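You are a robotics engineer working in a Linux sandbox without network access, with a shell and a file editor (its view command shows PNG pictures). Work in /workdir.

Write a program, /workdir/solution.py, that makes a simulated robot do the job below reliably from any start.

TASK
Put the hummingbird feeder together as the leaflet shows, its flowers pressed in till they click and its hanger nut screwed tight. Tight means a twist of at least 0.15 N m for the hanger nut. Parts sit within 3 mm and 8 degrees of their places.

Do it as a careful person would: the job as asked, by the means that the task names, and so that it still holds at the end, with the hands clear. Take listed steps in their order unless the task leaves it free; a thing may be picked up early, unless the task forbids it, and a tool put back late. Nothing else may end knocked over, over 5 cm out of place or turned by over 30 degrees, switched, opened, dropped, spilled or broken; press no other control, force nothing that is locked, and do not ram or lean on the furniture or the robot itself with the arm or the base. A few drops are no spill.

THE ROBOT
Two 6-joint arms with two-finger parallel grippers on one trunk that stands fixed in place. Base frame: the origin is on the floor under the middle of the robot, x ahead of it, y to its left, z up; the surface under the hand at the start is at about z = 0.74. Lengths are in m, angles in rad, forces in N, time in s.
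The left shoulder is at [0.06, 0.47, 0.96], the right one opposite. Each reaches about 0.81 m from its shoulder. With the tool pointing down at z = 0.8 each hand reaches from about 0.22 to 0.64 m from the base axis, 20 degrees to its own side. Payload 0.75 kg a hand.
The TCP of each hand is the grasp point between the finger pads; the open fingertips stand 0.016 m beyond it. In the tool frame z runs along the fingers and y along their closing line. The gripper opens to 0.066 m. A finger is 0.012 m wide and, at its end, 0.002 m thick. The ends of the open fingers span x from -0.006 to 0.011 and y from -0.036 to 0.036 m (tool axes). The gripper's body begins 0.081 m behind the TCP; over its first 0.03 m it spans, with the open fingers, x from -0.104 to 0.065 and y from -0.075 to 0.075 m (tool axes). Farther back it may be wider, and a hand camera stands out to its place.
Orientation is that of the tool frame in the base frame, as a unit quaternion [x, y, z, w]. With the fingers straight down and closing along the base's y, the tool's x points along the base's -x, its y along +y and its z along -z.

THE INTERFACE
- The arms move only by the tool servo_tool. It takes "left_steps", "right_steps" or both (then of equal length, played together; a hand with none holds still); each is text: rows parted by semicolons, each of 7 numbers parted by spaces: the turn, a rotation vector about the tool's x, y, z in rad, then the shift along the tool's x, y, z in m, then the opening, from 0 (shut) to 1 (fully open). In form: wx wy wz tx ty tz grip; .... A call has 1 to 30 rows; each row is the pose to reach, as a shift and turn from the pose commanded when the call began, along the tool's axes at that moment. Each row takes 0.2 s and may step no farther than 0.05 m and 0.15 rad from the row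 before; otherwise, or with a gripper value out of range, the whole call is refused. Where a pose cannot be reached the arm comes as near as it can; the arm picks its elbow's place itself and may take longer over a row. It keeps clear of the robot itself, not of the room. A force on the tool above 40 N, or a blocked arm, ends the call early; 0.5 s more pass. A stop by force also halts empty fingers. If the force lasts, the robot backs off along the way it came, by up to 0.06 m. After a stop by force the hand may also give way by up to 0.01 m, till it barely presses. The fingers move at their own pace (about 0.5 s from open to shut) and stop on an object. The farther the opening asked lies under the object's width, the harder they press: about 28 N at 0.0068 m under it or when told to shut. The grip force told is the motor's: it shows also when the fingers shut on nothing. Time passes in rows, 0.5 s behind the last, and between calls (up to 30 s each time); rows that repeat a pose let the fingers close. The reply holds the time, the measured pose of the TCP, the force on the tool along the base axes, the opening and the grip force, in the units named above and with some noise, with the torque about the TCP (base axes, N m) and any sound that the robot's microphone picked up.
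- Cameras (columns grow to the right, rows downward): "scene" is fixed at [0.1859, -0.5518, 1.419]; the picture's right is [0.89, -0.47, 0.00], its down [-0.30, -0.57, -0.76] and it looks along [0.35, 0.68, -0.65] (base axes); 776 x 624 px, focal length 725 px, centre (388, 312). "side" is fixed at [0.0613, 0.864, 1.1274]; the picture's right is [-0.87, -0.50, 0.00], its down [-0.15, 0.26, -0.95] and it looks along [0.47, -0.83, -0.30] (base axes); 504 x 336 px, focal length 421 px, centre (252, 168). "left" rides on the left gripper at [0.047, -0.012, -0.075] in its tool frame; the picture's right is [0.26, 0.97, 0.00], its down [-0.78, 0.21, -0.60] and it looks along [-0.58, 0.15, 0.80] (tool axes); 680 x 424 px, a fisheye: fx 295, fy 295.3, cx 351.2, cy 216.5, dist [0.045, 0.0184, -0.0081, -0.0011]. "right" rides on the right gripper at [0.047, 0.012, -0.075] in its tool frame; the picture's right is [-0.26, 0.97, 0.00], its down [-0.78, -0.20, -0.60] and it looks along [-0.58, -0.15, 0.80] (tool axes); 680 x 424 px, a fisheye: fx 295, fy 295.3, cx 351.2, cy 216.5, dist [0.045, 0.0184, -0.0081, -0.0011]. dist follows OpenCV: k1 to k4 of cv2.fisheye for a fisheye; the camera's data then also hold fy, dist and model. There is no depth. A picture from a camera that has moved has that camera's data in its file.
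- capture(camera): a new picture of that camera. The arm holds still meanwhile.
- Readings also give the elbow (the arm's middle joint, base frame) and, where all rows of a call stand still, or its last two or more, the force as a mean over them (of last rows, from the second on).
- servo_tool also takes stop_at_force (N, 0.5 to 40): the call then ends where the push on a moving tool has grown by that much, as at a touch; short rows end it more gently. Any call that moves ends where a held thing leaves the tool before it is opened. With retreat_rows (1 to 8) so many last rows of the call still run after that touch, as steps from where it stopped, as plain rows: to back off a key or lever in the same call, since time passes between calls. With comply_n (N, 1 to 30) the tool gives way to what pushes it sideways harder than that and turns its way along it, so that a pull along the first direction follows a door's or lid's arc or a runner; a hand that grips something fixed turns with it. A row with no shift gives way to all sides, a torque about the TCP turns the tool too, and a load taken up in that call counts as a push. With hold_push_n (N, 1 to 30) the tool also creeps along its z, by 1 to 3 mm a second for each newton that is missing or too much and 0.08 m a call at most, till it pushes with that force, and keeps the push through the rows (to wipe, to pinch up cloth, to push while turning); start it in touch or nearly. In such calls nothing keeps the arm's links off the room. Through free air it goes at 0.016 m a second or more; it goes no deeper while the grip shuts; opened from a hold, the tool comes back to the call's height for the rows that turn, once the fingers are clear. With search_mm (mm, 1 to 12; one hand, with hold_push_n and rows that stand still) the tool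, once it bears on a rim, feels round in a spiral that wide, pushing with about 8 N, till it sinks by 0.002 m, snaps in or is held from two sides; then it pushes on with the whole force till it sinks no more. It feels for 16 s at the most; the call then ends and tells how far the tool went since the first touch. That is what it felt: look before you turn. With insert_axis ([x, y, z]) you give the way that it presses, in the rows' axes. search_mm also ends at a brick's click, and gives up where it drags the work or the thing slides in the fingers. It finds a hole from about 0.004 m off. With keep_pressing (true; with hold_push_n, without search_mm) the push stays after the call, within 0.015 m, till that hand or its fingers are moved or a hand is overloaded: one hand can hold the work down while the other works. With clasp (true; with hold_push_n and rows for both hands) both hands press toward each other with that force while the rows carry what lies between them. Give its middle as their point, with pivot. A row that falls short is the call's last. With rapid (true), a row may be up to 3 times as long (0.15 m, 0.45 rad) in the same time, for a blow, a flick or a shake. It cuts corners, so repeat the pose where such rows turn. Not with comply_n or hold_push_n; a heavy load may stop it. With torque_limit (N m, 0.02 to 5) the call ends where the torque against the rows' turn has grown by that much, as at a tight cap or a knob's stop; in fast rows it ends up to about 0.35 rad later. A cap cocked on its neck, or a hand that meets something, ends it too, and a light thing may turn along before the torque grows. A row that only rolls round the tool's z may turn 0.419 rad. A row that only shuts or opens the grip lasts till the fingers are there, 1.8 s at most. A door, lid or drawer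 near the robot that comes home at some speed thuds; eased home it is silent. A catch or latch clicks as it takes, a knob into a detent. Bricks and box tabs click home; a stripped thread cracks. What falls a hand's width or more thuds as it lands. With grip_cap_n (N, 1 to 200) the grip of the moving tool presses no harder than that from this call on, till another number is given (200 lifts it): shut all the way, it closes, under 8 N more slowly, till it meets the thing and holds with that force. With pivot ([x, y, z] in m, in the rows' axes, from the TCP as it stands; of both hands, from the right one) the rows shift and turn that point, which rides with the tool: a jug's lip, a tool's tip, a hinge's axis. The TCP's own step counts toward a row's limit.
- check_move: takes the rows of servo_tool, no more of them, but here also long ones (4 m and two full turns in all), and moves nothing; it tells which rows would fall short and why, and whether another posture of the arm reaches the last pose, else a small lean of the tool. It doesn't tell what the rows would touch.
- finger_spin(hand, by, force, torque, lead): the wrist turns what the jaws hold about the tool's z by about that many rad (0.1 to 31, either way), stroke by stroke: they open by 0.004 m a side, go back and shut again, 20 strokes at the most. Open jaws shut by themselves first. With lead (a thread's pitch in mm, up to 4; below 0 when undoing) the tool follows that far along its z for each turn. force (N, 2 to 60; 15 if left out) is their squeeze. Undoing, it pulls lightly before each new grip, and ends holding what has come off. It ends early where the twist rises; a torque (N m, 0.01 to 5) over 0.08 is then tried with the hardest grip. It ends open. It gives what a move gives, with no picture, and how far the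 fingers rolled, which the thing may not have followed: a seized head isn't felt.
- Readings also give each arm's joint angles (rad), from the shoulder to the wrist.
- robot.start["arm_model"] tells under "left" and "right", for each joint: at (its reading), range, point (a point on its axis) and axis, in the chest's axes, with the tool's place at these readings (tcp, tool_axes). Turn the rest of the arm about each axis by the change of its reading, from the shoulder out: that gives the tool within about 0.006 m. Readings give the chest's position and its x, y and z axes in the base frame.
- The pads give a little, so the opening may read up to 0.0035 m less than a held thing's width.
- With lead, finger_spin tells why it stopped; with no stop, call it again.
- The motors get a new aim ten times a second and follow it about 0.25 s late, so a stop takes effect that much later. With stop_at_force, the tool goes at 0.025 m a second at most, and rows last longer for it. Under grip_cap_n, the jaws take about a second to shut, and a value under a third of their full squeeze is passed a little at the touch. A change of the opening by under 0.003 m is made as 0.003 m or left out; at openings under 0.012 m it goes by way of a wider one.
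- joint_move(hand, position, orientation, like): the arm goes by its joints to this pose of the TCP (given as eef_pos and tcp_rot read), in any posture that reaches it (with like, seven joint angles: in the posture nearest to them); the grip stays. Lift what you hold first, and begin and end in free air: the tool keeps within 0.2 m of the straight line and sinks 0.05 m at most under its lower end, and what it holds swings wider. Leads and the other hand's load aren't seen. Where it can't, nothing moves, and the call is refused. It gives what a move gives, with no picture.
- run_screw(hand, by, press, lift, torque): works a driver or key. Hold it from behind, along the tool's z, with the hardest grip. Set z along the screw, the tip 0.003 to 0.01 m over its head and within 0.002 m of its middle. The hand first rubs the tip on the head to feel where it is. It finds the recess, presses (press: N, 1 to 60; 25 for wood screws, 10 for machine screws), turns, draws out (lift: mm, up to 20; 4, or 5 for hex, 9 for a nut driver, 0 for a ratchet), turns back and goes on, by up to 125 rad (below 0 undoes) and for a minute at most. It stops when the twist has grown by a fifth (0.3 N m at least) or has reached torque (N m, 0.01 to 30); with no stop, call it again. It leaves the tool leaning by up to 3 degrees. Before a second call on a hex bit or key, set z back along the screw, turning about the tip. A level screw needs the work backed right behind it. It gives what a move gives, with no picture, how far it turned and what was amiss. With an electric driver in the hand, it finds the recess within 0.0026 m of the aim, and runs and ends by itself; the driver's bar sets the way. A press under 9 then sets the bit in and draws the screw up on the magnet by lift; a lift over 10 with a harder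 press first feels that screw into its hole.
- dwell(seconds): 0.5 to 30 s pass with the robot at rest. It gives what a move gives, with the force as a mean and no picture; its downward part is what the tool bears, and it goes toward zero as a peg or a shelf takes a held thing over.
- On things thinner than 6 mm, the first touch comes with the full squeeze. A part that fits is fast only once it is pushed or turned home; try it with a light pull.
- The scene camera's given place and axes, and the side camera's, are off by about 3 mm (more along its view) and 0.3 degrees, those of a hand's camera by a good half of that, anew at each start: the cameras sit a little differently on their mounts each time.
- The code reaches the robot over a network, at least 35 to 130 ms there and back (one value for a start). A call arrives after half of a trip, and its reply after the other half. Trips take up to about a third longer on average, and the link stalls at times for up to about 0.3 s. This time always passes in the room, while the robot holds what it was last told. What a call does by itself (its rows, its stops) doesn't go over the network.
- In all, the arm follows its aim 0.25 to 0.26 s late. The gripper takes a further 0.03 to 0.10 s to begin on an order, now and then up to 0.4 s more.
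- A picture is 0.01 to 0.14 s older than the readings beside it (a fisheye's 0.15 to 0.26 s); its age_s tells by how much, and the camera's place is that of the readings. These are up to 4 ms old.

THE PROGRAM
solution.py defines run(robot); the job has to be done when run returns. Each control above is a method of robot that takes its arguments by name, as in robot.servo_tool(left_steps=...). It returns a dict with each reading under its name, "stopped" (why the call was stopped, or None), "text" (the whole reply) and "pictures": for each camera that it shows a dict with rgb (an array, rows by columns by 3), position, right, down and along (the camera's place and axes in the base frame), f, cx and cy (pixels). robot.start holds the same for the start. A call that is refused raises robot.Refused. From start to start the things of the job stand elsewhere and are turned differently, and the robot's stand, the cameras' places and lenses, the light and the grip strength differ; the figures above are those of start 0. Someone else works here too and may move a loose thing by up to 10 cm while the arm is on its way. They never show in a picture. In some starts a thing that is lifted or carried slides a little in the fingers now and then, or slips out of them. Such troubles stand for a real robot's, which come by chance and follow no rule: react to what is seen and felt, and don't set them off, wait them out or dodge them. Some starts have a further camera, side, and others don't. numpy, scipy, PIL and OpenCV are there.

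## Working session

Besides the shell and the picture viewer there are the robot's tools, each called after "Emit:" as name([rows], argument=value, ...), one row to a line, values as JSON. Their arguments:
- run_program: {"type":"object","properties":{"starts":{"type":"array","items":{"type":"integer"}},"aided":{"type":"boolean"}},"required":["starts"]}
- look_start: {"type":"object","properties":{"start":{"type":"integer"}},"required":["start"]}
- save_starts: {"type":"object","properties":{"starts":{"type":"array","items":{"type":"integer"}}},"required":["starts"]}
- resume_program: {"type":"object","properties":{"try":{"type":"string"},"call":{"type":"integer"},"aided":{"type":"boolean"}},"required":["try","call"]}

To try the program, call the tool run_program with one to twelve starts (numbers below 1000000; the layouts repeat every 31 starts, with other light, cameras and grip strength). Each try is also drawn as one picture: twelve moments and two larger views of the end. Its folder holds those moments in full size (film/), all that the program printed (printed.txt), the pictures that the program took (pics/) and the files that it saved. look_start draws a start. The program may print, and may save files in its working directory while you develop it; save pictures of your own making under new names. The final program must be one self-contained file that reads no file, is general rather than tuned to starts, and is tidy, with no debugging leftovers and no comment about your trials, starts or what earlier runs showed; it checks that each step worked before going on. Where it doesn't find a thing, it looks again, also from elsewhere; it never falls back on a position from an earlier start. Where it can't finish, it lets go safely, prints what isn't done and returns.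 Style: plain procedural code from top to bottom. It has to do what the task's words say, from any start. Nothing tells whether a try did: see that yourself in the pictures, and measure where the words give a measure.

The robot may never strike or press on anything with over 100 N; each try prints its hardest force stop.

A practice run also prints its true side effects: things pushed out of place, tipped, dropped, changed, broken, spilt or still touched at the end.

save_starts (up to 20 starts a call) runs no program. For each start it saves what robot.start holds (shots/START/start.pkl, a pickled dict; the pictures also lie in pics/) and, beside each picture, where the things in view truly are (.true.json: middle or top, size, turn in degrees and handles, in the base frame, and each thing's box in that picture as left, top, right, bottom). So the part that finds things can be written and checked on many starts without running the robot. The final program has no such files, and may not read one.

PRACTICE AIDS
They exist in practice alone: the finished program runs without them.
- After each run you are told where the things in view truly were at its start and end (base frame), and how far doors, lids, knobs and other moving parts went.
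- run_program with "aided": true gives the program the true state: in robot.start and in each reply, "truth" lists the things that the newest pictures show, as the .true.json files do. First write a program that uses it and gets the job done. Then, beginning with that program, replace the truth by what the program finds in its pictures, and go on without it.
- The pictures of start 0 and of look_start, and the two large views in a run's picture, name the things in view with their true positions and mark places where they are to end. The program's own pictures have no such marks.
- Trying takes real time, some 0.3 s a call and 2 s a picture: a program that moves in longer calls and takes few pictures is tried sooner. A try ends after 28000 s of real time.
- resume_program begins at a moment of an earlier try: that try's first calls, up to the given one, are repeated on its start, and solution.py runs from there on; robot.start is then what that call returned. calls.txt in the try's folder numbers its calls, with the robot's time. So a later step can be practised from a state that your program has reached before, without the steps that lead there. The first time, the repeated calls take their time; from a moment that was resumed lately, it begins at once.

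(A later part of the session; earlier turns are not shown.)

View /workdir/view/leaf0.png

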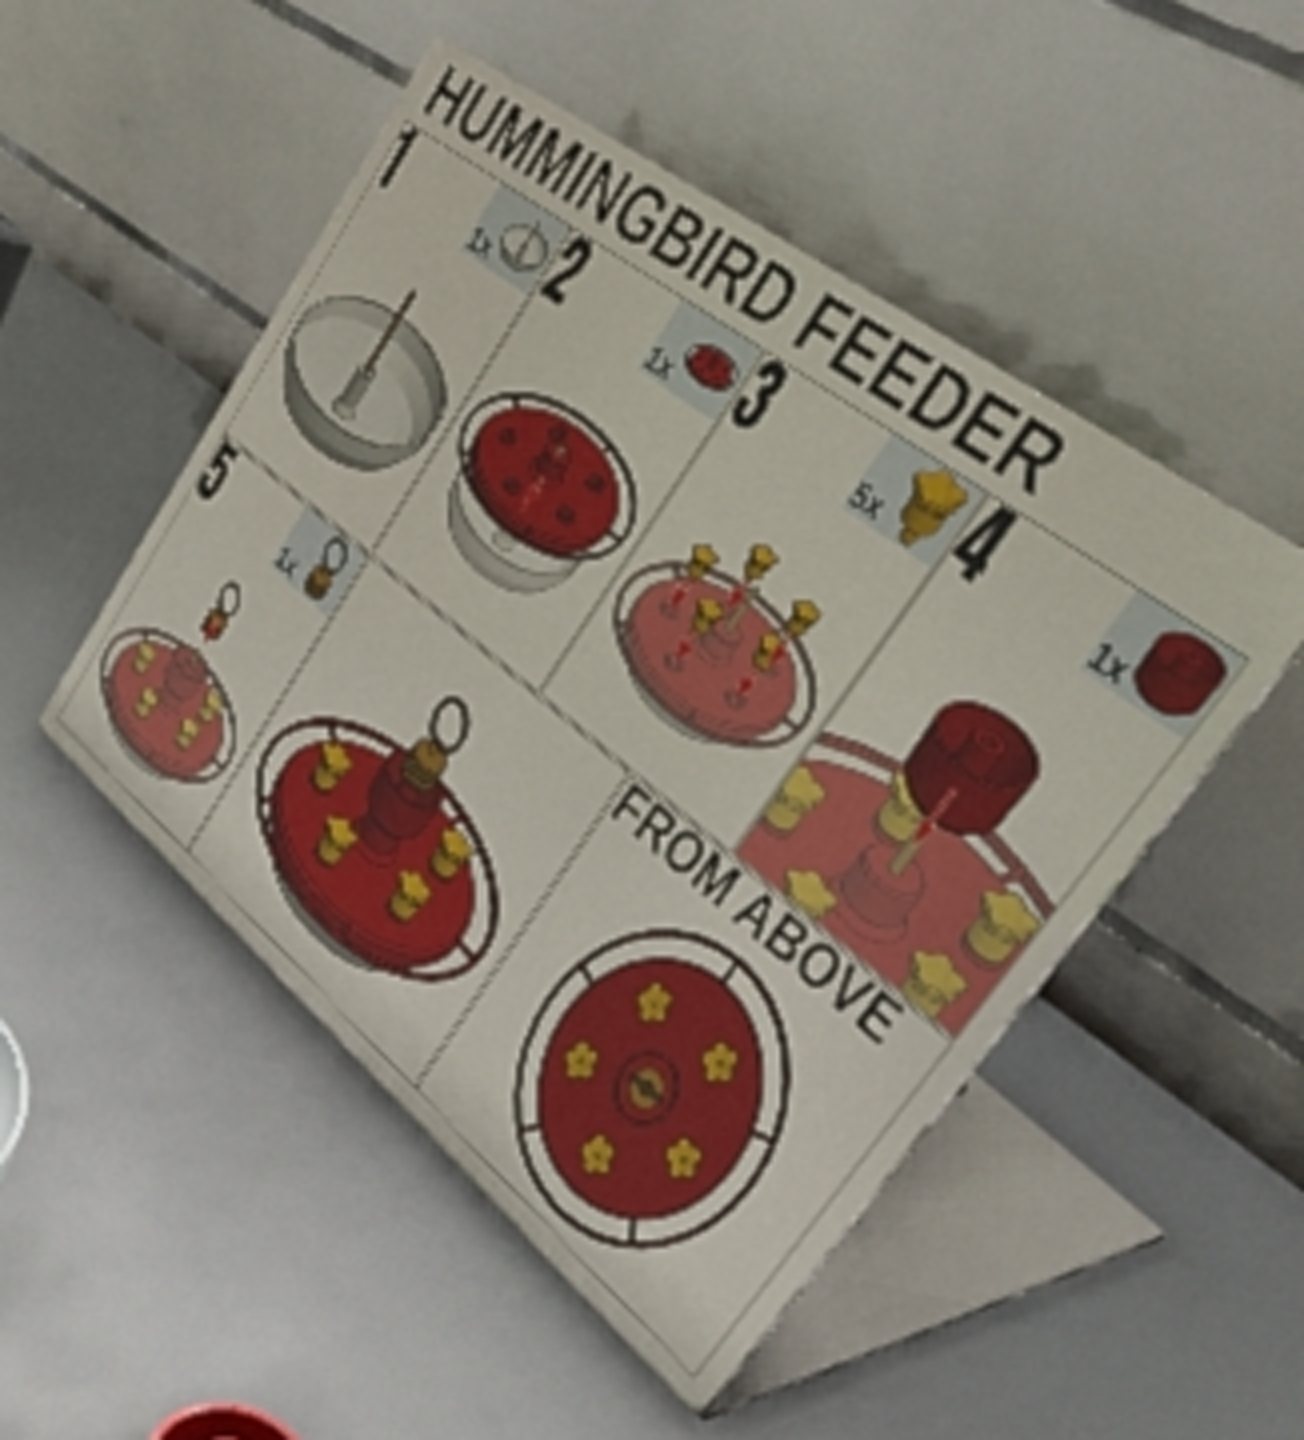

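View /workdir/view/mont_a.png

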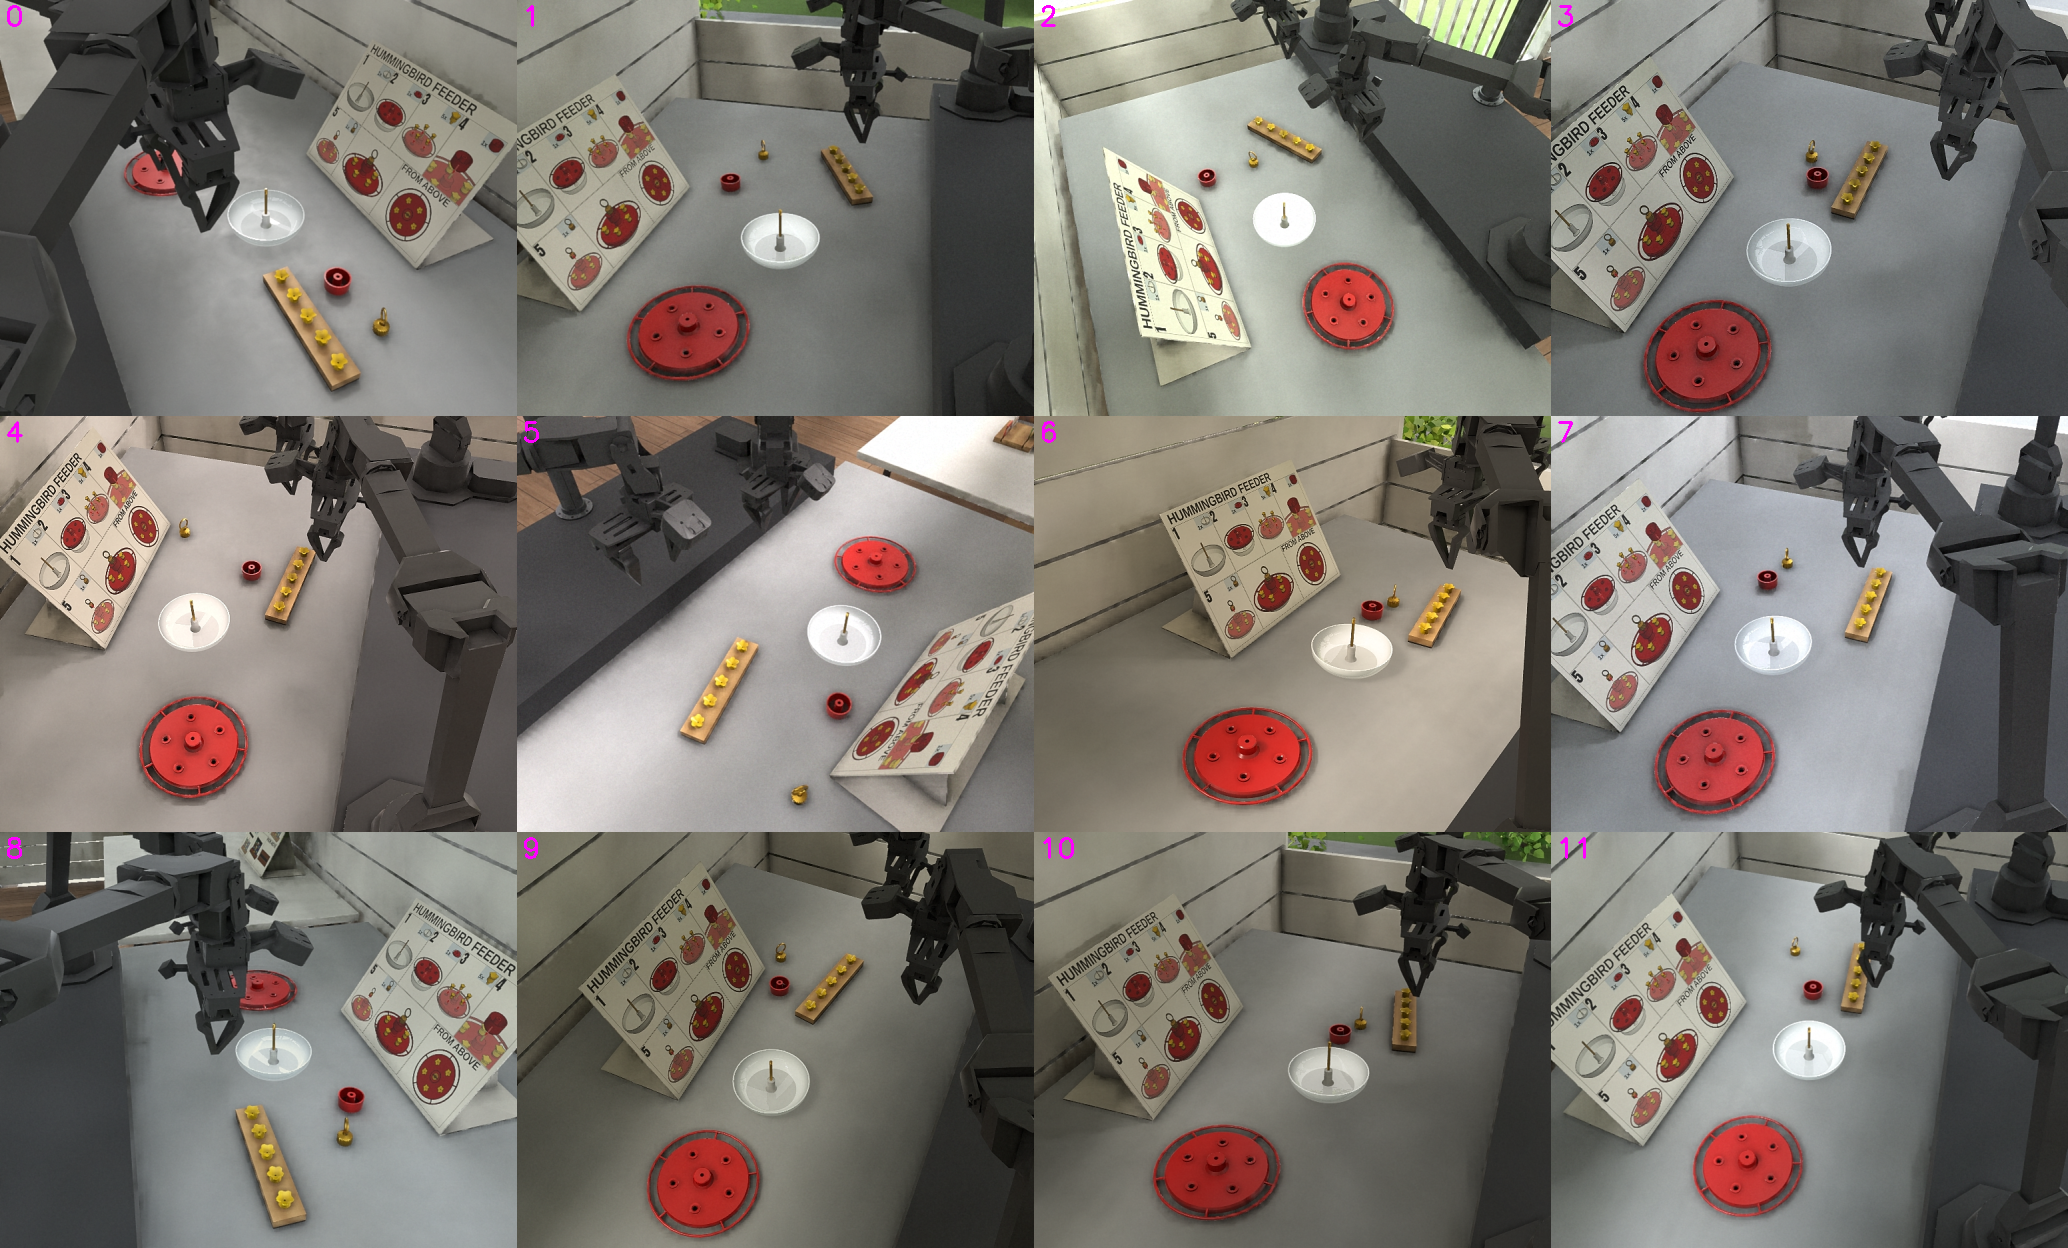

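View /workdir/view/mont_b.png

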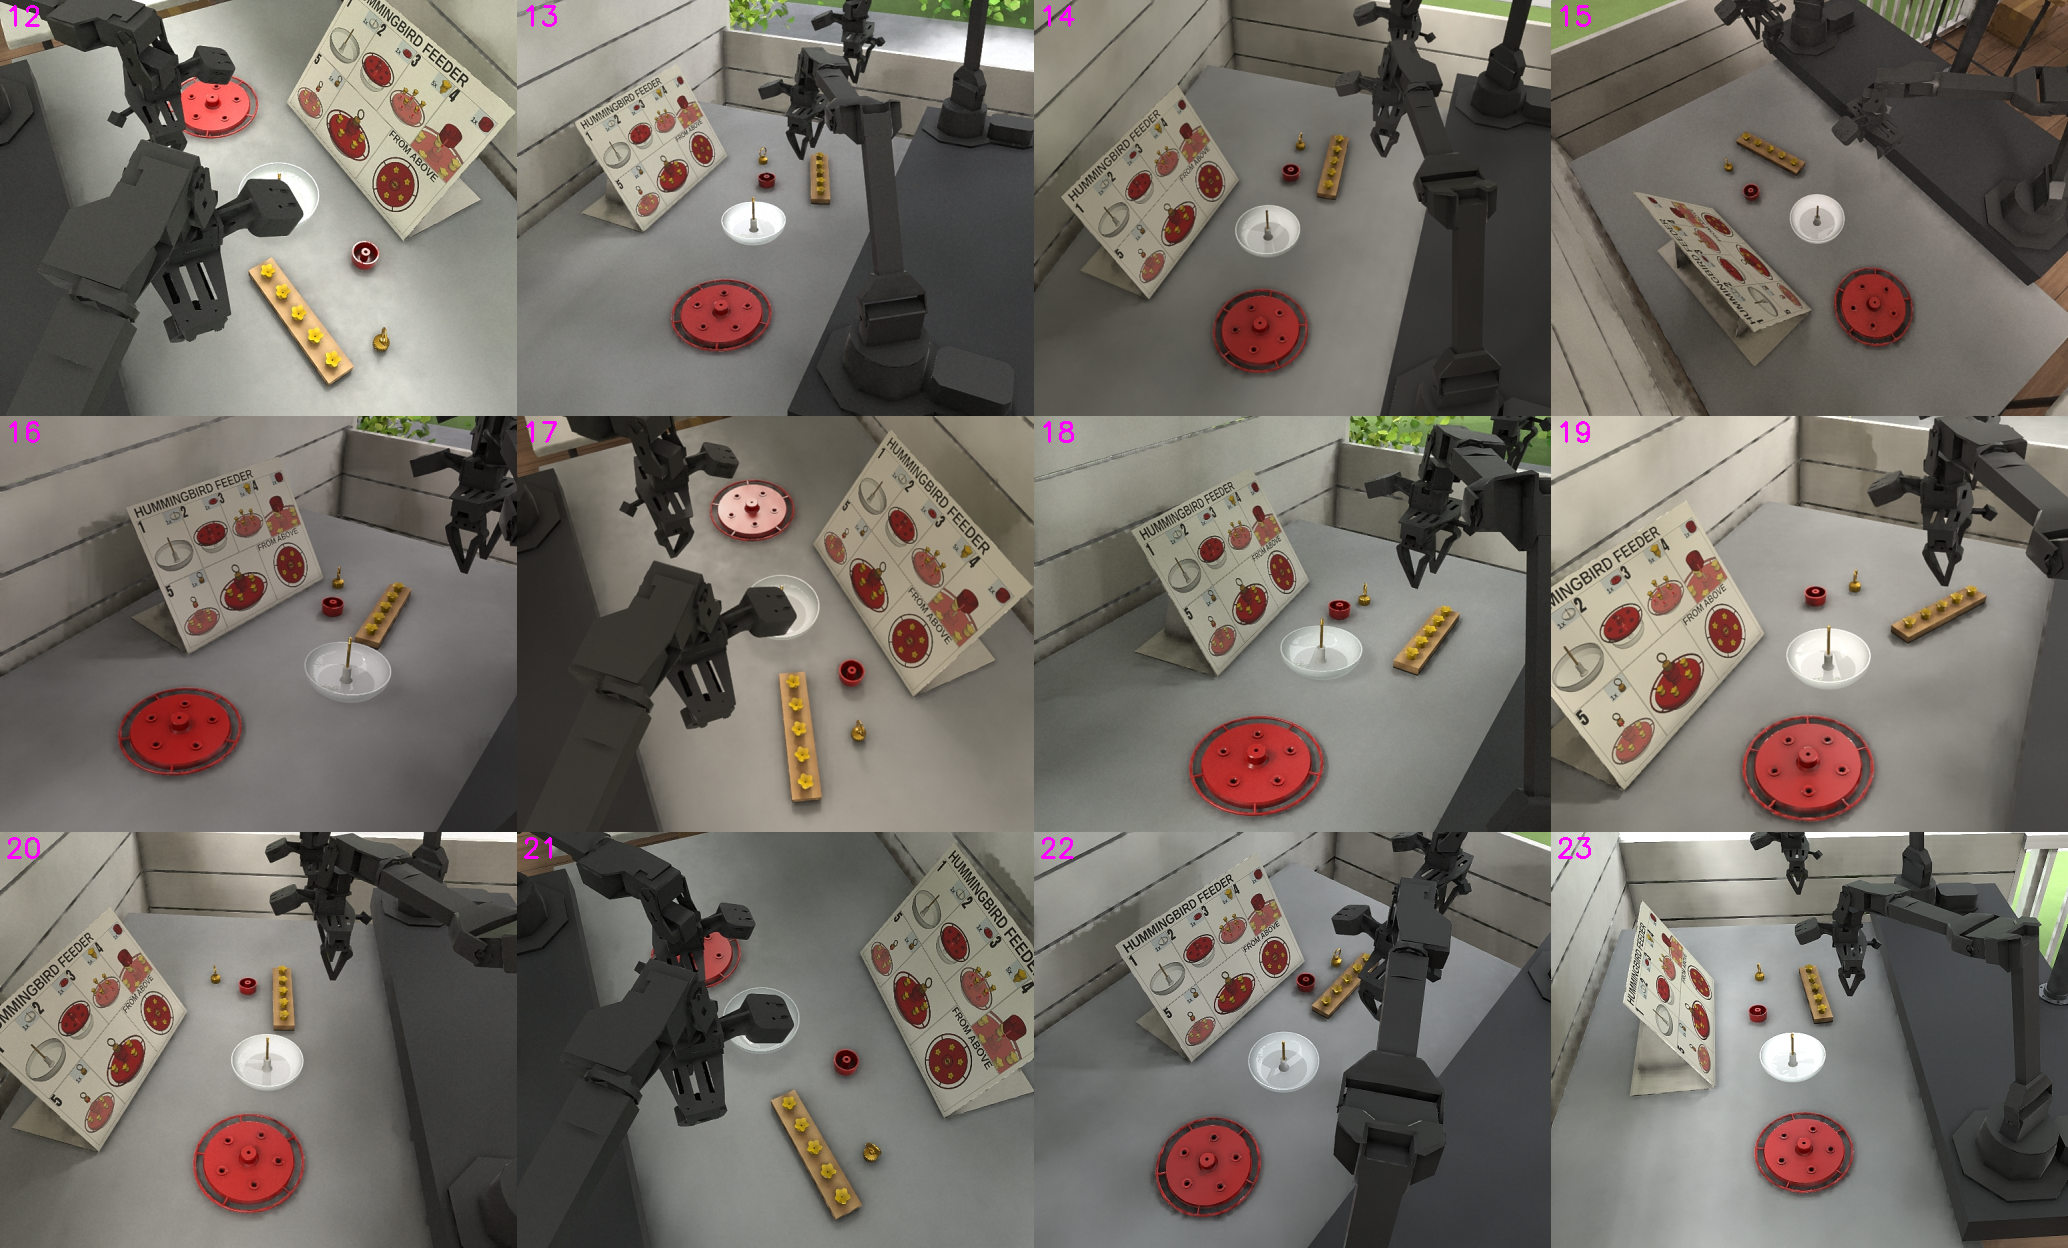

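View /workdir/view/mont_c.png

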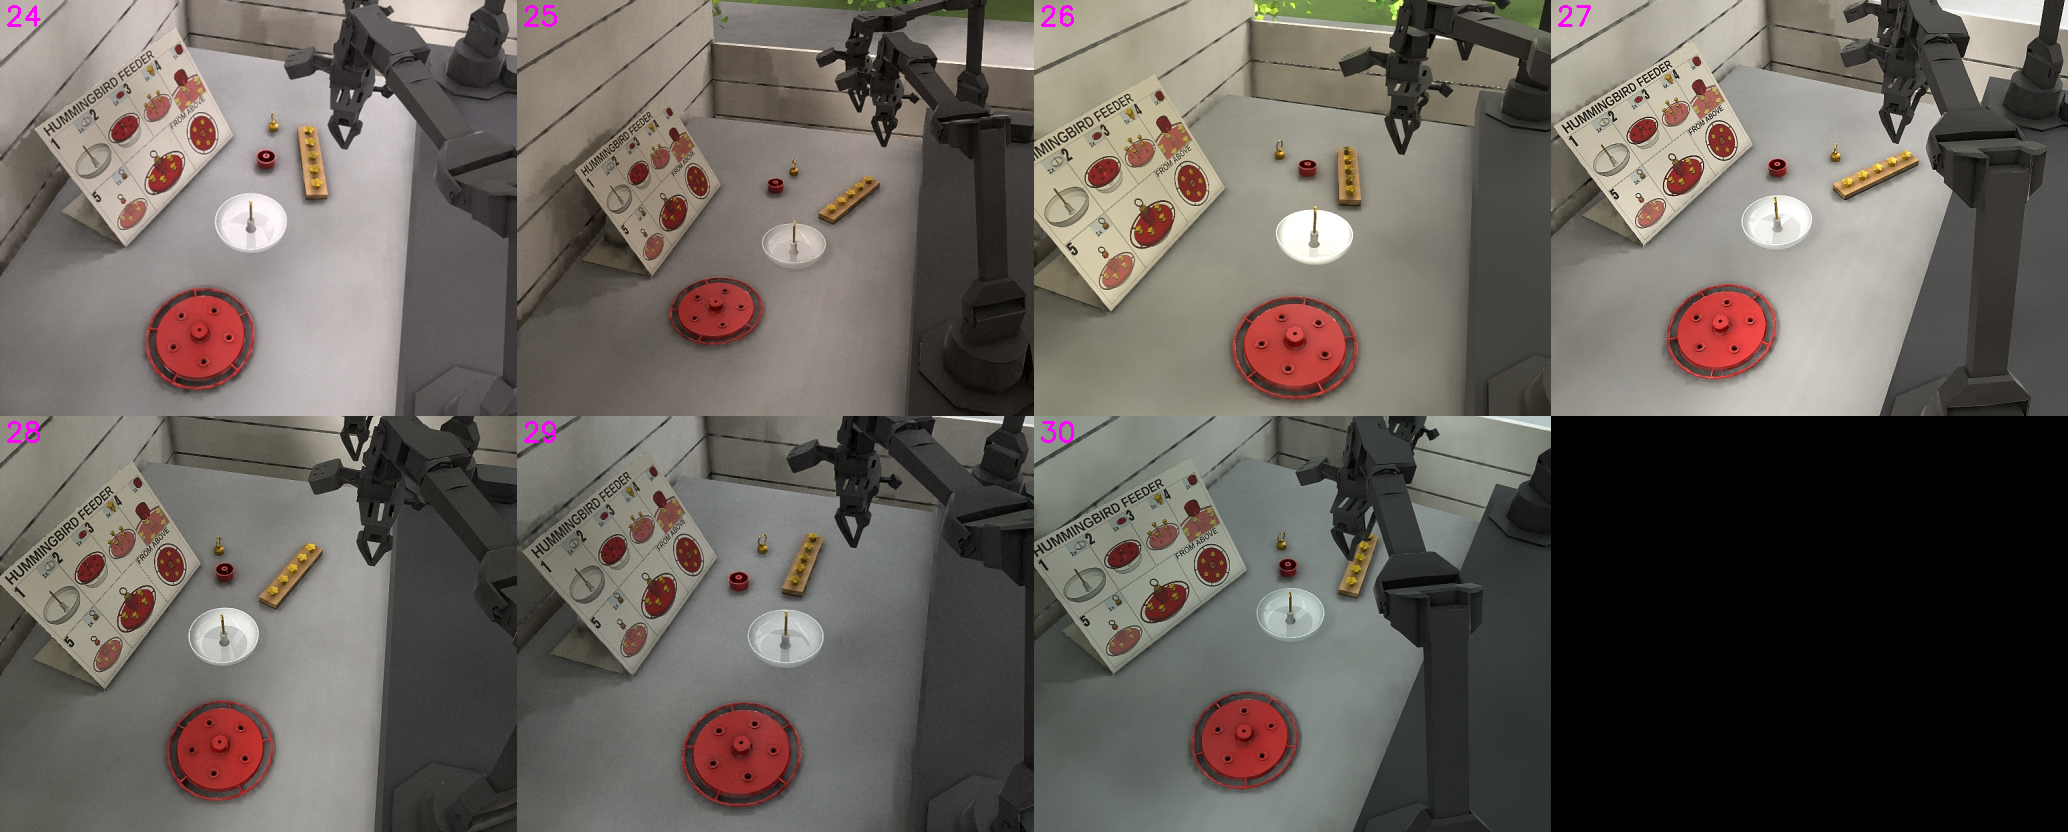

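```bash
cd /workdir
mkdir -p exp; cat > exp/lib0.py <<'E'
import numpy as np, cv2, pickle, time
from scipy.spatial.transform import Rotation as Rot
LOG=[]
S={}
def Rz(a): return Rot.from_euler('z',a).as_matrix()
def Ry(a): return Rot.from_euler('y',a).as_matrix()
def toolR(yaw,tilt=0.): return Rz(yaw)@Ry(-tilt)@np.diag([-1.,1,-1])
def note(kind,args,r):
    S['r']=r
    d={k:v for k,v in r.items() if k!='pictures'}
    d['pics']={c:{k:v for k,v in p.items()} for c,p in r.get('pictures',{}).items()}
    LOG.append((kind,args,d))
    return r
def pose(h):
    r=S['r']; return np.array(r[h+'_eef_pos']),Rot.from_quat(r[h+'_tcp_rot']).as_matrix()
def init(robot):
    S['robot']=robot; note('start',{},robot.start)
    for h in('left','right'):
        S['g'+h]=1.0
        S['c'+h]=pose(h)
def servo(h,rows,**kw):
    txt='; '.join(' '.join('%.5f'%v for v in row) for row in rows)
    a={h+'_steps':txt,**kw}
    return note('servo',a,S['robot'].servo_tool(**a))
def cmd_to(h,p,R,g=None,step=0.03,rstep=0.12,hold=1,**kw):
    if g is not None: S['g'+h]=g
    p=np.array(p,float)
    while True:
        p0,R0=S['c'+h]
        d=R0.T@(p-p0); w=Rot.from_matrix(R0.T@R).as_rotvec()
        n=max(1,int(np.ceil(max(np.linalg.norm(d)/step,np.linalg.norm(w)/rstep))))
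        m=min(n,30-hold)
        rows=[list(w*i/n)+list(d*i/n)+[S['g'+h]] for i in range(1,m+1)]
        rows+=[rows[-1]]*hold
        r=servo(h,rows,**kw)
        S['c'+h]=(p0+R0@d*m/n,R0@Rot.from_rotvec(w*m/n).as_matrix())
        if m==n or r['stopped']: return r
def cap(c): return note('cap',{'camera':c},S['robot'].capture(camera=c))
def show(h,tag=''):
    p,R=pose(h); pc,Rc=S['c'+h]; r=S['r']
    print(tag,h,'t',r['clock'],'p',p,'err mm',np.round((p-pc)*1e3,1),'rot deg',np.round(np.degrees(Rot.from_matrix(R@Rc.T).as_rotvec()),2),'F',r[h+'_contact_force'],'w',r[h+'_gripper_width'],'stop',r['stopped'],list(r.get('pictures',{})))
def dump(name='log.pkl'): pickle.dump(LOG,open(name,'wb'))
def T(name): return [t for t in S['robot'].start['truth'] if t['name']==name]
E
cat > exp/e1.py <<'E'
def run(robot):
    init(robot)
    try:
        print(robot.start.keys()); print(robot.start['truth'][:2])
        D=np.radians
        h='right'
        r=cmd_to(h,[0.42,-0.25,0.87],toolR(D(0))); print(r['text']); print({k:v for k,v in r.items() if k not in('text','pictures','truth')}); show(h); r=cap(h); print(r['text'])
        for p,yaw,tilt in [([0.475,-0.249,0.81],0,0),([0.475,-0.249,0.795],0,20),([0.455,-0.249,0.785],0,40),([0.475,-0.249,0.86],20,20),
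                           ([0.55,-0.23,0.84],20,20),([0.555,-0.23,0.815],20,40),([0.55,-0.13,0.85],35,35),([0.555,-0.12,0.805],35,35),([0.45,-0.13,0.9],35,35),([0.35,-0.2,0.98],0,0)]:
            cmd_to(h,p,toolR(D(yaw),D(tilt))); show(h); cap(h)
        h='left'
        for p,yaw,tilt in [([0.42,0.371,0.90],0,0),([0.42,0.371,0.83],0,0),([0.42,0.371,0.80],0,0),([0.33,0.371,0.80],0,35),([0.27,0.371,0.80],0,42),([0.40,0.25,0.92],-38,10),
                           ([0.49,0.13,0.90],-38,0),([0.50,0.12,0.865],-38,15),([0.42,0.185,0.86],-38,35),([0.42,0.185,0.80],-38,42),([0.42,0.185,0.92],-38,20),([0.55,0.0,0.98],-40,50),([0.35,0.1,0.95],-30,0)]:
            cmd_to(h,p,toolR(D(yaw),D(tilt))); show(h); cap(h)
        p,R=S['c'+h]
        for ax in range(3):
            for k in [1,2,3,4,5,6,5,4,3,2,1,0,-1,-2]:
                q=p.copy(); q[ax]+=k*0.001
                cmd_to(h,q,R); show(h,'%d %d'%(ax,k))
        print(robot.check_move(left_steps='0 0 0 -0.3 0 0 1')['text'])
    finally:
        dump()
E
cat exp/lib0.py exp/e1.py > solution.py
```

```text
(no output)
```

Emit:
run_program(starts=[0], aided=true)

```text
start 0: the program ran to its end; ended at 84 s after 91 calls; force stops 0; side effects: none; picture: runs/003_start0/film.png
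truly, at the start (base frame, m): feeder dish middle [0.535, 0.095, 0.789], turned -121.0 degrees; feeder cover middle [0.42, 0.371, 0.755], turned -109.0 degrees; ant moat cup middle [0.571, -0.108, 0.754], turned -122.0 degrees; flower port middle [0.483, -0.061, 0.761], turned -92.0 degrees; flower port middle [0.481, -0.108, 0.761], turned -92.0 degrees; flower port middle [0.479, -0.155, 0.761], turned -92.0 degrees; flower port middle [0.477, -0.202, 0.761], turned -92.0 degrees; flower port middle [0.475, -0.249, 0.761], turned -92.0 degrees; hanger nut middle [0.583, -0.219, 0.766], turned -119.0 degrees; flower holder middle [0.479, -0.155, 0.749], turned -92.0 degrees
truly, at the end (base frame, m): feeder dish middle [0.535, 0.095, 0.789], turned -121.0 degrees; feeder cover middle [0.42, 0.371, 0.755], turned -109.0 degrees; ant moat cup middle [0.571, -0.108, 0.754], turned -122.0 degrees; flower port middle [0.483, -0.061, 0.761], turned -92.0 degrees; flower port middle [0.481, -0.108, 0.761], turned -92.0 degrees; flower port middle [0.479, -0.155, 0.761], turned -92.0 degrees; flower port middle [0.477, -0.202, 0.761], turned -94.0 degrees; flower port middle [0.475, -0.249, 0.761], turned -92.0 degrees; hanger nut middle [0.583, -0.219, 0.766], turned -119.0 degrees; flower holder middle [0.479, -0.155, 0.749], turned -92.0 degrees
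eg [ 3.    4.54 -0.05] F [-4.0, 4.1, -3.4] w 0.0659 stop None []
1 0 left t 68.8 p [0.3706 0.0951 0.9807] err mm [20.6 -4.9 30.7] rot deg [ 2.69  4.26 -0.05] F [-5.0, 6.8, -2.5] w 0.0659 stop None []
1 -1 left t 69.8 p [0.371  0.0943 0.9822] err mm [21.  -4.7 32.2] rot deg [ 2.54  4.18 -0.05] F [-4.0, 5.8, -2.2] w 0.0659 stop None []
1 -2 left t 70.8 p [0.3717 0.0934 0.9834] err mm [21.7 -4.6 33.4] rot deg [ 2.49  3.96 -0.05] F [-6.3, 9.9, -3.4] w 0.0659 stop None []
2 1 left t 71.7 p [0.3717 0.0934 0.9835] err mm [21.7 -6.6 32.5] rot deg [ 2.49  3.96 -0.05] F [-1.7, 2.4, -1.5] w 0.0659 stop None []
2 2 left t 72.7 p [0.3713 0.0938 0.9835] err mm [21.3 -6.2 31.5] rot deg [ 2.54  4.18 -0.05] F [-1.1, 2.3, -0.6] w 0.0659 stop None []
2 3 left t 73.7 p [0.3711 0.0941 0.9838] err mm [21.1 -5.9 30.8] rot deg [ 2.69  4.26 -0.05] F [-2.7, 3.2, -2.9] w 0.0659 stop None []
2 4 left t 74.6 p [0.3708 0.0944 0.9843] err mm [20.8 -5.6 30.3] rot deg [ 2.71  4.37 -0.05] F [-5.0, 6.1, -2.9] w 0.0659 stop None []
2 5 left t 75.6 p [0.3706 0.0945 0.9845] err mm [20.6 -5.5 29.5] rot deg [ 2.74  4.49 -0.05] F [-4.9, 6.5, -3.0] w 0.0659 stop None []
2 6 left t 76.5 p [0.371  0.0943 0.987 ] err mm [21.  -5.7 31. ] rot deg [ 2.69  4.26 -0.05] F [-5.8, 7.2, -3.4] w 0.0659 stop None []
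2 5 left t 77.5 p [0.371  0.0942 0.9871] err mm [21.  -5.8 32.1] rot deg [ 2.69  4.26 -0.05] F [-2.6, 3.1, -0.6] w 0.0659 stop None []
2 4 left t 78.5 p [0.3713 0.0938 0.9871] err mm [21.3 -6.2 33.1] rot deg [ 2.54  4.18 -0.05] F [0.3, 0.5, 0.5] w 0.0659 stop None []
2 3 left t 79.5 p [0.3715 0.0935 0.9871] err mm [21.5 -6.5 34.1] rot deg [ 2.52  4.07 -0.05] F [-2.0, 2.6, -0.1] w 0.0659 stop None []
2 2 left t 80.5 p [0.3721 0.0928 0.9862] err mm [22.1 -7.2 34.2] rot deg [ 2.26  4.02 -0.05] F [3.4, -3.8, 2.6] w 0.0659 stop None []
2 1 left t 81.4 p [0.3721 0.0926 0.9847] err mm [22.1 -7.4 33.7] rot deg [ 2.26  4.02 -0.05] F [3.0, -3.6, 2.6] w 0.0659 stop None []
2 0 left t 82.4 p [0.3719 0.093  0.9835] err mm [21.9 -7.  33.5] rot deg [ 2.26  4.02 -0.05] F [3.0, -4.1, 2.5] w 0.0659 stop None []
2 -1 left t 83.4 p [0.3714 0.093  0.9815] err mm [21.4 -7.  32.5] rot deg [ 2.37  3.99 -0.05] F [4.0, -3.7, 2.3] w 0.0659 stop None []
2 -2 left t 84.3 p [0.3713 0.093  0.9814] err mm [21.3 -7.  33.4] rot deg [ 2.37  3.99 -0.05] F [0.7, 0.0, 1.0] w 0.0659 stop None []
left hand would fall short: row 1 (row 1: the arm is stretched; short by 0.235 m and 0.0 rad; no clear posture reaches the last pose from here)
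```

```bash
cd /workdir; ls runs/003_start0 runs/003_start0/pics | head -30; cut -c1-420 runs/003_start0/printed.txt | head -90; head -5 runs/003_start0/calls.txt | cut -c1-300
```

```text
runs/003_start0:
calls.txt
film
film.png
log.pkl
pics
printed.txt
solution.py

runs/003_start0/pics:
000_left.json
000_left.png
000_right.json
000_right.png
000_scene.json
000_scene.png
000_side.json
000_side.png
002_right.json
002_right.png
004_right.json
004_right.png
007_right.json
007_right.png
009_right.json
009_right.png
011_right.json
011_right.png
013_right.json
013_right.png
dict_keys(['stopped', 'text', 'clock', 'left_eef_pos', 'left_tcp_rot', 'left_contact_force', 'left_torque', 'left_gripper_width', 'left_gripper_force', 'left_joint angles', 'left_elbow', 'right_eef_pos', 'right_tcp_rot', 'right_contact_force', 'right_torque', 'right_gripper_width', 'right_gripper_force', 'right_joint angles', 'right_elbow', 'chest position', 'chest axes', 'truth', 'pictures', 'arm_model'])
[{'name': 'feeder dish', 'centre': [0.535, 0.095, 0.789], 'size': [0.157, 0.157, 0.098], 'yaw': -121.0, 'tilt': 0, 'foot_top_z': [0.74, 0.838]}, {'name': 'feeder cover', 'centre': [0.42, 0.371, 0.755], 'size': [0.205, 0.205, 0.03], 'yaw': -109.0, 'tilt': 0, 'foot_top_z': [0.74, 0.77]}]
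clock: 2.8
left_eef_pos: [0.3369, 0.1068, 0.9847]
left_tcp_rot: [0.003, 1.0, 0.009, -0.005]
left_contact_force: [0.4, -0.8, 0.1]
left_torque: [0.02, 0.07, -0.02]
left_gripper_width: 0.0659
left_gripper_force: 0.0
left_joint angles: [0.92, 0.365, 0.0, 1.321, 0.0, 1.477, 0.915]
left_elbow: [0.159, 0.3399, 1.2189]
right_eef_pos: [0.4211, -0.2463, 0.8749]
right_tcp_rot: [0.0, 1.0, 0.007, 0.003]
right_contact_force: [0.7, 0.9, 3.5]
right_torque: [-0.1, 0.03, -0.07]
right_gripper_width: 0.0659
right_gripper_force: 0.1
right_joint angles: [0.55, 0.356, 0.0, 1.723, 0.01, 1.051, 0.543]
right_elbow: [0.1969, -0.386, 1.221]
right joints allow a turn about the tool's z of: [2.443, -3.491]
chest position: [-0.0002, 0.0002, 0.9602]
chest axes: [[1.0, 0.0, 0.0], [0.0, 1.0, 0.0], [0.0, 0.0, 1.0]]
{'stopped': None, 'clock': 2.8, 'left_eef_pos': [0.3369, 0.1068, 0.9847], 'left_tcp_rot': [0.003, 1.0, 0.009, -0.005], 'left_contact_force': [0.4, -0.8, 0.1], 'left_torque': [0.02, 0.07, -0.02], 'left_gripper_width': 0.0659, 'left_gripper_force': 0.0, 'left_joint angles': [0.92, 0.365, 0.0, 1.321, 0.0, 1.477, 0.915], 'left_elbow': [0.159, 0.3399, 1.2189], 'right_eef_pos': [0.4211, -0.2463, 0.8749], 'right_tcp_rot': [
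 right t 2.8 p [ 0.4211 -0.2463  0.8749] err mm [1.1 3.7 4.9] rot deg [ 0.8  -0.34  0.  ] F [0.7, 0.9, 3.5] w 0.0659 stop None []
taken
 right t 4.3 p [ 0.4712 -0.2471  0.8103] err mm [-3.8  1.9  0.3] rot deg [0.34 0.57 0.  ] F [-8.1, -4.4, 1.7] w 0.0659 stop None []
 right t 5.7 p [ 0.4753 -0.2497  0.7896] err mm [ 0.3 -0.7 -5.4] rot deg [-0.11  1.   -0.02] F [6.2, 3.6, -3.2] w 0.0659 stop None []
 right t 7.2 p [ 0.4579 -0.2456  0.7885] err mm [2.9 3.4 3.5] rot deg [ 0.62  0.01 -0.02] F [1.4, 1.8, 1.7] w 0.0659 stop None []
 right t 9.0 p [ 0.4683 -0.2483  0.8495] err mm [ -6.7   0.7 -10.5] rot deg [-0.17  1.39  0.13] F [-0.5, 0.6, -4.6] w 0.0659 stop None []
 right t 10.5 p [ 0.546  -0.2276  0.8394] err mm [-4.   2.4 -0.6] rot deg [0.48 0.43 0.1 ] F [-8.7, -4.1, 0.0] w 0.0659 stop None []
 right t 12.0 p [ 0.5562 -0.23    0.8095] err mm [ 1.2  0.  -5.5] rot deg [-0.05  0.73 -0.36] F [6.0, 2.7, -3.1] w 0.0659 stop None []
 right t 13.6 p [ 0.5477 -0.1307  0.8489] err mm [-2.3 -0.7 -1.1] rot deg [-0.14  0.59 -0.33] F [-8.4, -5.7, 0.4] w 0.0659 stop None []
 right t 14.9 p [ 0.5532 -0.122   0.8034] err mm [-1.8 -2.  -1.6] rot deg [-0.37  0.75 -0.14] F [-7.4, -5.9, 2.2] w 0.0659 stop None []
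 right t 16.8 p [ 0.4513 -0.1291  0.8931] err mm [ 1.3  0.9 -6.9] rot deg [-0.58  0.57 -0.11] F [8.3, 5.8, -2.8] w 0.0659 stop None []
 right t 19.2 p [ 0.3479 -0.1998  0.9725] err mm [-2.1  0.2 -7.5] rot deg [-1.03  1.03  0.46] F [-0.8, 0.6, -4.2] w 0.0659 stop None []
 left t 22.0 p [0.4209 0.3677 0.9022] err mm [ 0.9 -3.3  2.2] rot deg [-0.8   0.11  0.34] F [2.5, -1.1, 2.4] w 0.0659 stop None []
 left t 23.5 p [0.4223 0.367  0.8342] err mm [ 2.3 -4.   4.2] rot deg [-0.92 -0.11  0.34] F [1.5, -0.7, 3.4] w 0.0659 stop None []
 left t 24.6 p [0.4223 0.367  0.8039] err mm [ 2.3 -4.   3.9] rot deg [-0.92 -0.11  0.46] F [0.7, -0.8, 3.9] w 0.0659 stop None []
 left t 26.9 p [0.3315 0.3682 0.7992] err mm [ 1.5 -2.8 -0.8] rot deg [-0.65 -0.02  0.16] F [4.4, -2.9, -3.9] w 0.0659 stop None []
 left t 27.9 p [0.2828 0.3663 0.8023] err mm [12.8 -4.7  2.3] rot deg [-1.09  0.27 -0.05] F [2.5, -0.6, 3.4] w 0.0659 stop None []
 left t 30.5 p [0.4063 0.2489 0.9191] err mm [ 6.3 -1.1 -0.9] rot deg [-0.55  1.09 -0.02] F [-6.8, 3.6, -1.0] w 0.0659 stop None []
 left t 32.6 p [0.5002 0.1301 0.8971] err mm [10.2  0.1 -2.9] rot deg [-0.42  1.24 -0.07] F [-11.2, 9.6, -1.5] w 0.0659 stop None []
 left t 34.0 p [0.5096 0.1217 0.8508] err mm [  9.6   1.7 -14.2] rot deg [0.49 2.33 0.04] F [9.6, -7.4, -2.8] w 0.0659 stop None []
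 left t 35.6 p [0.4289 0.1836 0.8528] err mm [ 8.9 -1.4 -7.2] rot deg [ 0.15  1.76 -0.19] F [5.1, -5.7, -2.2] w 0.0659 stop None []
 left t 36.7 p [0.4313 0.1815 0.8375] err mm [11.3 -3.5 37.5] rot deg [1.87 4.1  0.01] F [0.4, 0.7, 3.1] w 0.0659 stop None []
 left t 38.5 p [0.4349 0.1799 0.9502] err mm [14.9 -5.1 30.2] rot deg [ 2.26  4.14 -0.18] F [-5.4, 4.3, -1.5] w 0.0659 stop None []
 left t 40.9 p [ 0.5733 -0.0036  0.9934] err mm [23.3 -3.6 13.4] rot deg [2.7  4.24 0.21] F [-11.4, 11.8, -2.8] w 0.0659 stop None []
 left t 43.4 p [0.3741 0.0926 0.9751] err mm [24.1 -7.4 25.1] rot deg [3.05 4.29 0.06] F [8.5, -8.0, 0.8] w 0.0659 stop None []
0 1 left t 44.5 p [0.3732 0.0927 0.9755] err mm [22.2 -7.3 25.5] rot deg [3.11 4.51 0.06] F [3.1, -4.6, -0.5] w 0.0659 stop None []
0 2 left t 45.5 p [0.3729 0.093  0.9757] err mm [20.9 -7.  25.7] rot deg [3.11 4.51 0.06] F [-0.2, 0.8, -2.3] w 0.0659 stop None []
0 3 left t 46.5 p [0.3731 0.0928 0.9765] err mm [20.1 -7.2 26.5] rot deg [3.11 4.51 0.06] F [-2.8, 3.7, -3.5] w 0.0659 stop None []
0 4 left t 47.5 p [0.3731 0.0927 0.9767] err mm [19.1 -7.3 26.7] rot deg [3.11 4.51 0.06] F [-2.5, 1.5, -2.6] w 0.0659 stop None []
0 5 left t 48.5 p [0.3736 0.0924 0.9785] err mm [18.6 -7.6 28.5] rot deg [2.97 4.43 0.06] F [-4.1, 4.4, -3.4] w 0.0659 stop None []
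0 6 left t 49.4 p [0.3738 0.0922 0.9789] err mm [17.8 -7.8 28.9] rot deg [2.83 4.35 0.06] F [-4.3, 5.3, -2.3] w 0.0659 stop None []
0 5 left t 50.4 p [0.3738 0.0924 0.9789] err mm [18.8 -7.6 28.9] rot deg [2.83 4.35 0.06] F [-3.9, 4.8, -2.7] w 0.0659 stop None []
0 4 left t 51.4 p [0.3742 0.092  0.9789] err mm [20.2 -8.  28.9] rot deg [2.72 4.38 0.06] F [4.2, -4.7, 1.3] w 0.0659 stop None []
0 3 left t 52.3 p [0.3742 0.0919 0.9792] err mm [21.2 -8.1 29.2] rot deg [2.69 4.27 0.06] F [5.1, -6.4, 2.1] w 0.0659 stop None []
0 2 left t 53.3 p [0.3742 0.0918 0.9783] err mm [22.2 -8.2 28.3] rot deg [2.72 4.38 0.06] F [5.4, -6.0, 1.6] w 0.0659 stop None []
0 1 left t 54.3 p [0.3734 0.0929 0.9768] err mm [22.4 -7.1 26.8] rot deg [2.97 4.43 0.06] F [7.7, -8.8, 2.0] w 0.0659 stop None []
0 0 left t 55.2 p [0.3729 0.0932 0.9756] err mm [22.9 -6.8 25.6] rot deg [3.11 4.51 0.06] F [8.6, -9.1, 2.1] w 0.0659 stop None []
0 -1 left t 56.2 p [0.3726 0.0933 0.9752] err mm [23.6 -6.7 25.2] rot deg [3.11 4.51 0.06] F [8.9, -9.8, 1.8] w 0.0659 stop None []
0 -2 left t 57.2 p [0.3713 0.0938 0.9745] err mm [23.3 -6.2 24.5] rot deg [ 3.14  4.62 -0.05] F [10.4, -10.0, 1.9] w 0.0659 stop None []
1 1 left t 58.2 p [0.3712 0.0938 0.9747] err mm [21.2 -7.2 24.7] rot deg [ 3.14  4.62 -0.05] F [4.7, -5.0, -1.8] w 0.0659 stop None []
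1 2 left t 59.2 p [0.3712 0.0939 0.9748] err mm [21.2 -8.1 24.8] rot deg [ 3.11  4.51 -0.05] F [7.2, -7.4, 0.6] w 0.0659 stop None []
1 3 left t 60.1 p [0.3707 0.0947 0.9743] err mm [20.7 -8.3 24.3] rot deg [ 3.14  4.62 -0.05] F [8.9, -10.9, 1.1] w 0.0659 stop None []
1 4 left t 61.1 p [0.3707 0.0948 0.9747] err mm [20.7 -9.2 24.7] rot deg [ 3.14  4.62 -0.05] F [8.2, -10.5, 2.2] w 0.0659 stop None []
1 5 left t 62.1 p [0.3697 0.0962 0.9753] err mm [19.7 -8.8 25.3] rot deg [ 3.14  4.62 -0.05] F [8.2, -10.7, 2.0] w 0.0659 stop None []
1 6 left t 63.0 p [0.3695 0.0965 0.9748] err mm [19.5 -9.5 24.8] rot deg [ 3.14  4.62 -0.05] F [6.9, -9.9, 0.4] w 0.0659 stop None []
1 5 left t 64.0 p [0.3694 0.0967 0.975 ] err mm [19.4 -8.3 25. ] rot deg [ 3.14  4.62 -0.05] F [2.8, -4.6, -2.0] w 0.0659 stop None []
1 4 left t 65.0 p [0.3693 0.0968 0.9752] err mm [19.3 -7.2 25.2] rot deg [ 3.14  4.62 -0.05] F [3.7, -3.8, -1.7] w 0.0659 stop None []
1 3 left t 65.9 p [0.3694 0.0967 0.9757] err mm [19.4 -6.3 25.7] rot deg [ 3.14  4.62 -0.05] F [-2.5, 2.3, -3.6] w 0.0659 stop None []
1 2 left t 66.9 p [0.3694 0.0963 0.9771] err mm [19.4 -5.7 27.1] rot deg [ 3.11  4.51 -0.05] F [-2.9, 3.7, -3.8] w 0.0659 stop None []
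1 1 left t 67.9 p [0.3698 0.0959 0.9785] err mm [19.8 -5.1 28.5] rot deg [ 3.    4.54 -0.05] F [-4.0, 4.1, -3.4] w 0.0659 stop None []
1 0 left t 68.8 p [0.3706 0.0951 0.9807] err mm [20.6 -4.9 30.7] rot deg [ 2.69  4.26 -0.05] F [-5.0, 6.8, -2.5] w 0.0659 stop None []
1 -1 left t 69.8 p [0.371  0.0943 0.9822] err mm [21.  -4.7 32.2] rot deg [ 2.54  4.18 -0.05] F [-4.0, 5.8, -2.2] w 0.0659 stop None []
1 -2 left t 70.8 p [0.3717 0.0934 0.9834] err mm [21.7 -4.6 33.4] rot deg [ 2.49  3.96 -0.05] F [-6.3, 9.9, -3.4] w 0.0659 stop None []
2 1 left t 71.7 p [0.3717 0.0934 0.9835] err mm [21.7 -6.6 32.5] rot deg [ 2.49  3.96 -0.05] F [-1.7, 2.4, -1.5] w 0.0659 stop None []
2 2 left t 72.7 p [0.3713 0.0938 0.9835] err mm [21.3 -6.2 31.5] rot deg [ 2.54  4.18 -0.05] F [-1.1, 2.3, -0.6] w 0.0659 stop None []
2 3 left t 73.7 p [0.3711 0.0941 0.9838] err mm [21.1 -5.9 30.8] rot deg [ 2.69  4.26 -0.05] F [-2.7, 3.2, -2.9] w 0.0659 stop None []
2 4 left t 74.6 p [0.3708 0.0944 0.9843] err mm [20.8 -5.6 30.3] rot deg [ 2.71  4.37 -0.05] F [-5.0, 6.1, -2.9] w 0.0659 stop None []
2 5 left t 75.6 p [0.3706 0.0945 0.9845] err mm [20.6 -5.5 29.5] rot deg [ 2.74  4.49 -0.05] F [-4.9, 6.5, -3.0] w 0.0659 stop None []
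2 6 left t 76.5 p [0.371  0.0943 0.987 ] err mm [21.  -5.7 31. ] rot deg [ 2.69  4.26 -0.05] F [-5.8, 7.2, -3.4] w 0.0659 stop None []
2 5 left t 77.5 p [0.371  0.0942 0.9871] err mm [21.  -5.8 32.1] rot deg [ 2.69  4.26 -0.05] F [-2.6, 3.1, -0.6] w 0.0659 stop None []
2 4 left t 78.5 p [0.3713 0.0938 0.9871] err mm [21.3 -6.2 33.1] rot deg [ 2.54  4.18 -0.05] F [0.3, 0.5, 0.5] w 0.0659 stop None []
2 3 left t 79.5 p [0.3715 0.0935 0.9871] err mm [21.5 -6.5 34.1] rot deg [ 2.52  4.07 -0.05] F [-2.0, 2.6, -0.1] w 0.0659 stop None []
2 2 left t 80.5 p [0.3721 0.0928 0.9862] err mm [22.1 -7.2 34.2] rot deg [ 2.26  4.02 -0.05] F [3.4, -3.8, 2.6] w 0.0659 stop None []
2 1 left t 81.4 p [0.3721 0.0926 0.9847] err mm [22.1 -7.4 33.7] rot deg [ 2.26  4.02 -0.05] F [3.0, -3.6, 2.6] w 0.0659 stop None []
2 0 left t 82.4 p [0.3719 0.093  0.9835] err mm [21.9 -7.  33.5] rot deg [ 2.26  4.02 -0.05] F [3.0, -4.1, 2.5] w 0.0659 stop None []
2 -1 left t 83.4 p [0.3714 0.093  0.9815] err mm [21.4 -7.  32.5] rot deg [ 2.37  3.99 -0.05] F [4.0, -3.7, 2.3] w 0.0659 stop None []
2 -2 left t 84.3 p [0.3713 0.093  0.9814] err mm [21.3 -7.  33.4] rot deg [ 2.37  3.99 -0.05] F [0.7, 0.0, 1.0] w 0.0659 stop None []
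1 2.8 s servo_tool
2 2.9 s capture
3 4.3 s servo_tool
4 4.4 s capture
5 5.7 s servo_tool
```

```bash
cd /workdir; cat > tools/grid.py <<'E'
import sys,numpy as np,cv2,glob,os
# usage: grid.py out cols scale [crop x0,y0,x1,y1|-] files...
out,cols,scale,crop=sys.argv[1],int(sys.argv[2]),float(sys.argv[3]),sys.argv[4]
ims=[]
for f in sys.argv[5:]:
    im=cv2.imread(f)
    if crop!='-':
        x0,y0,x1,y1=map(int,crop.split(',')); im=im[y0:y1,x0:x1]
    im=cv2.resize(im,None,fx=scale,fy=scale,interpolation=cv2.INTER_CUBIC if scale>1 else cv2.INTER_AREA)
    cv2.putText(im,os.path.basename(f)[:-4],(3,14),0,0.5,(255,0,255),1); ims.append(im)
H=max(i.shape[0] for i in ims);W=max(i.shape[1] for i in ims)
ims=[cv2.copyMakeBorder(i,0,H-i.shape[0],0,W-i.shape[1],0) for i in ims]
while len(ims)%cols: ims.append(np.zeros_like(ims[0]))
cv2.imwrite(out,np.vstack([np.hstack(ims[i:i+cols]) for i in range(0,len(ims),cols)]))
E
P=runs/003_start0/pics; python3 tools/grid.py view/g.png 3 1 - $(ls $P/*right.png | tail -n +2 | head -9); python3 tools/grid.py view/g2.png 3 1 - $(ls $P/*left.png | tail -n +2 | head -12)
```

```text
(no output)
```

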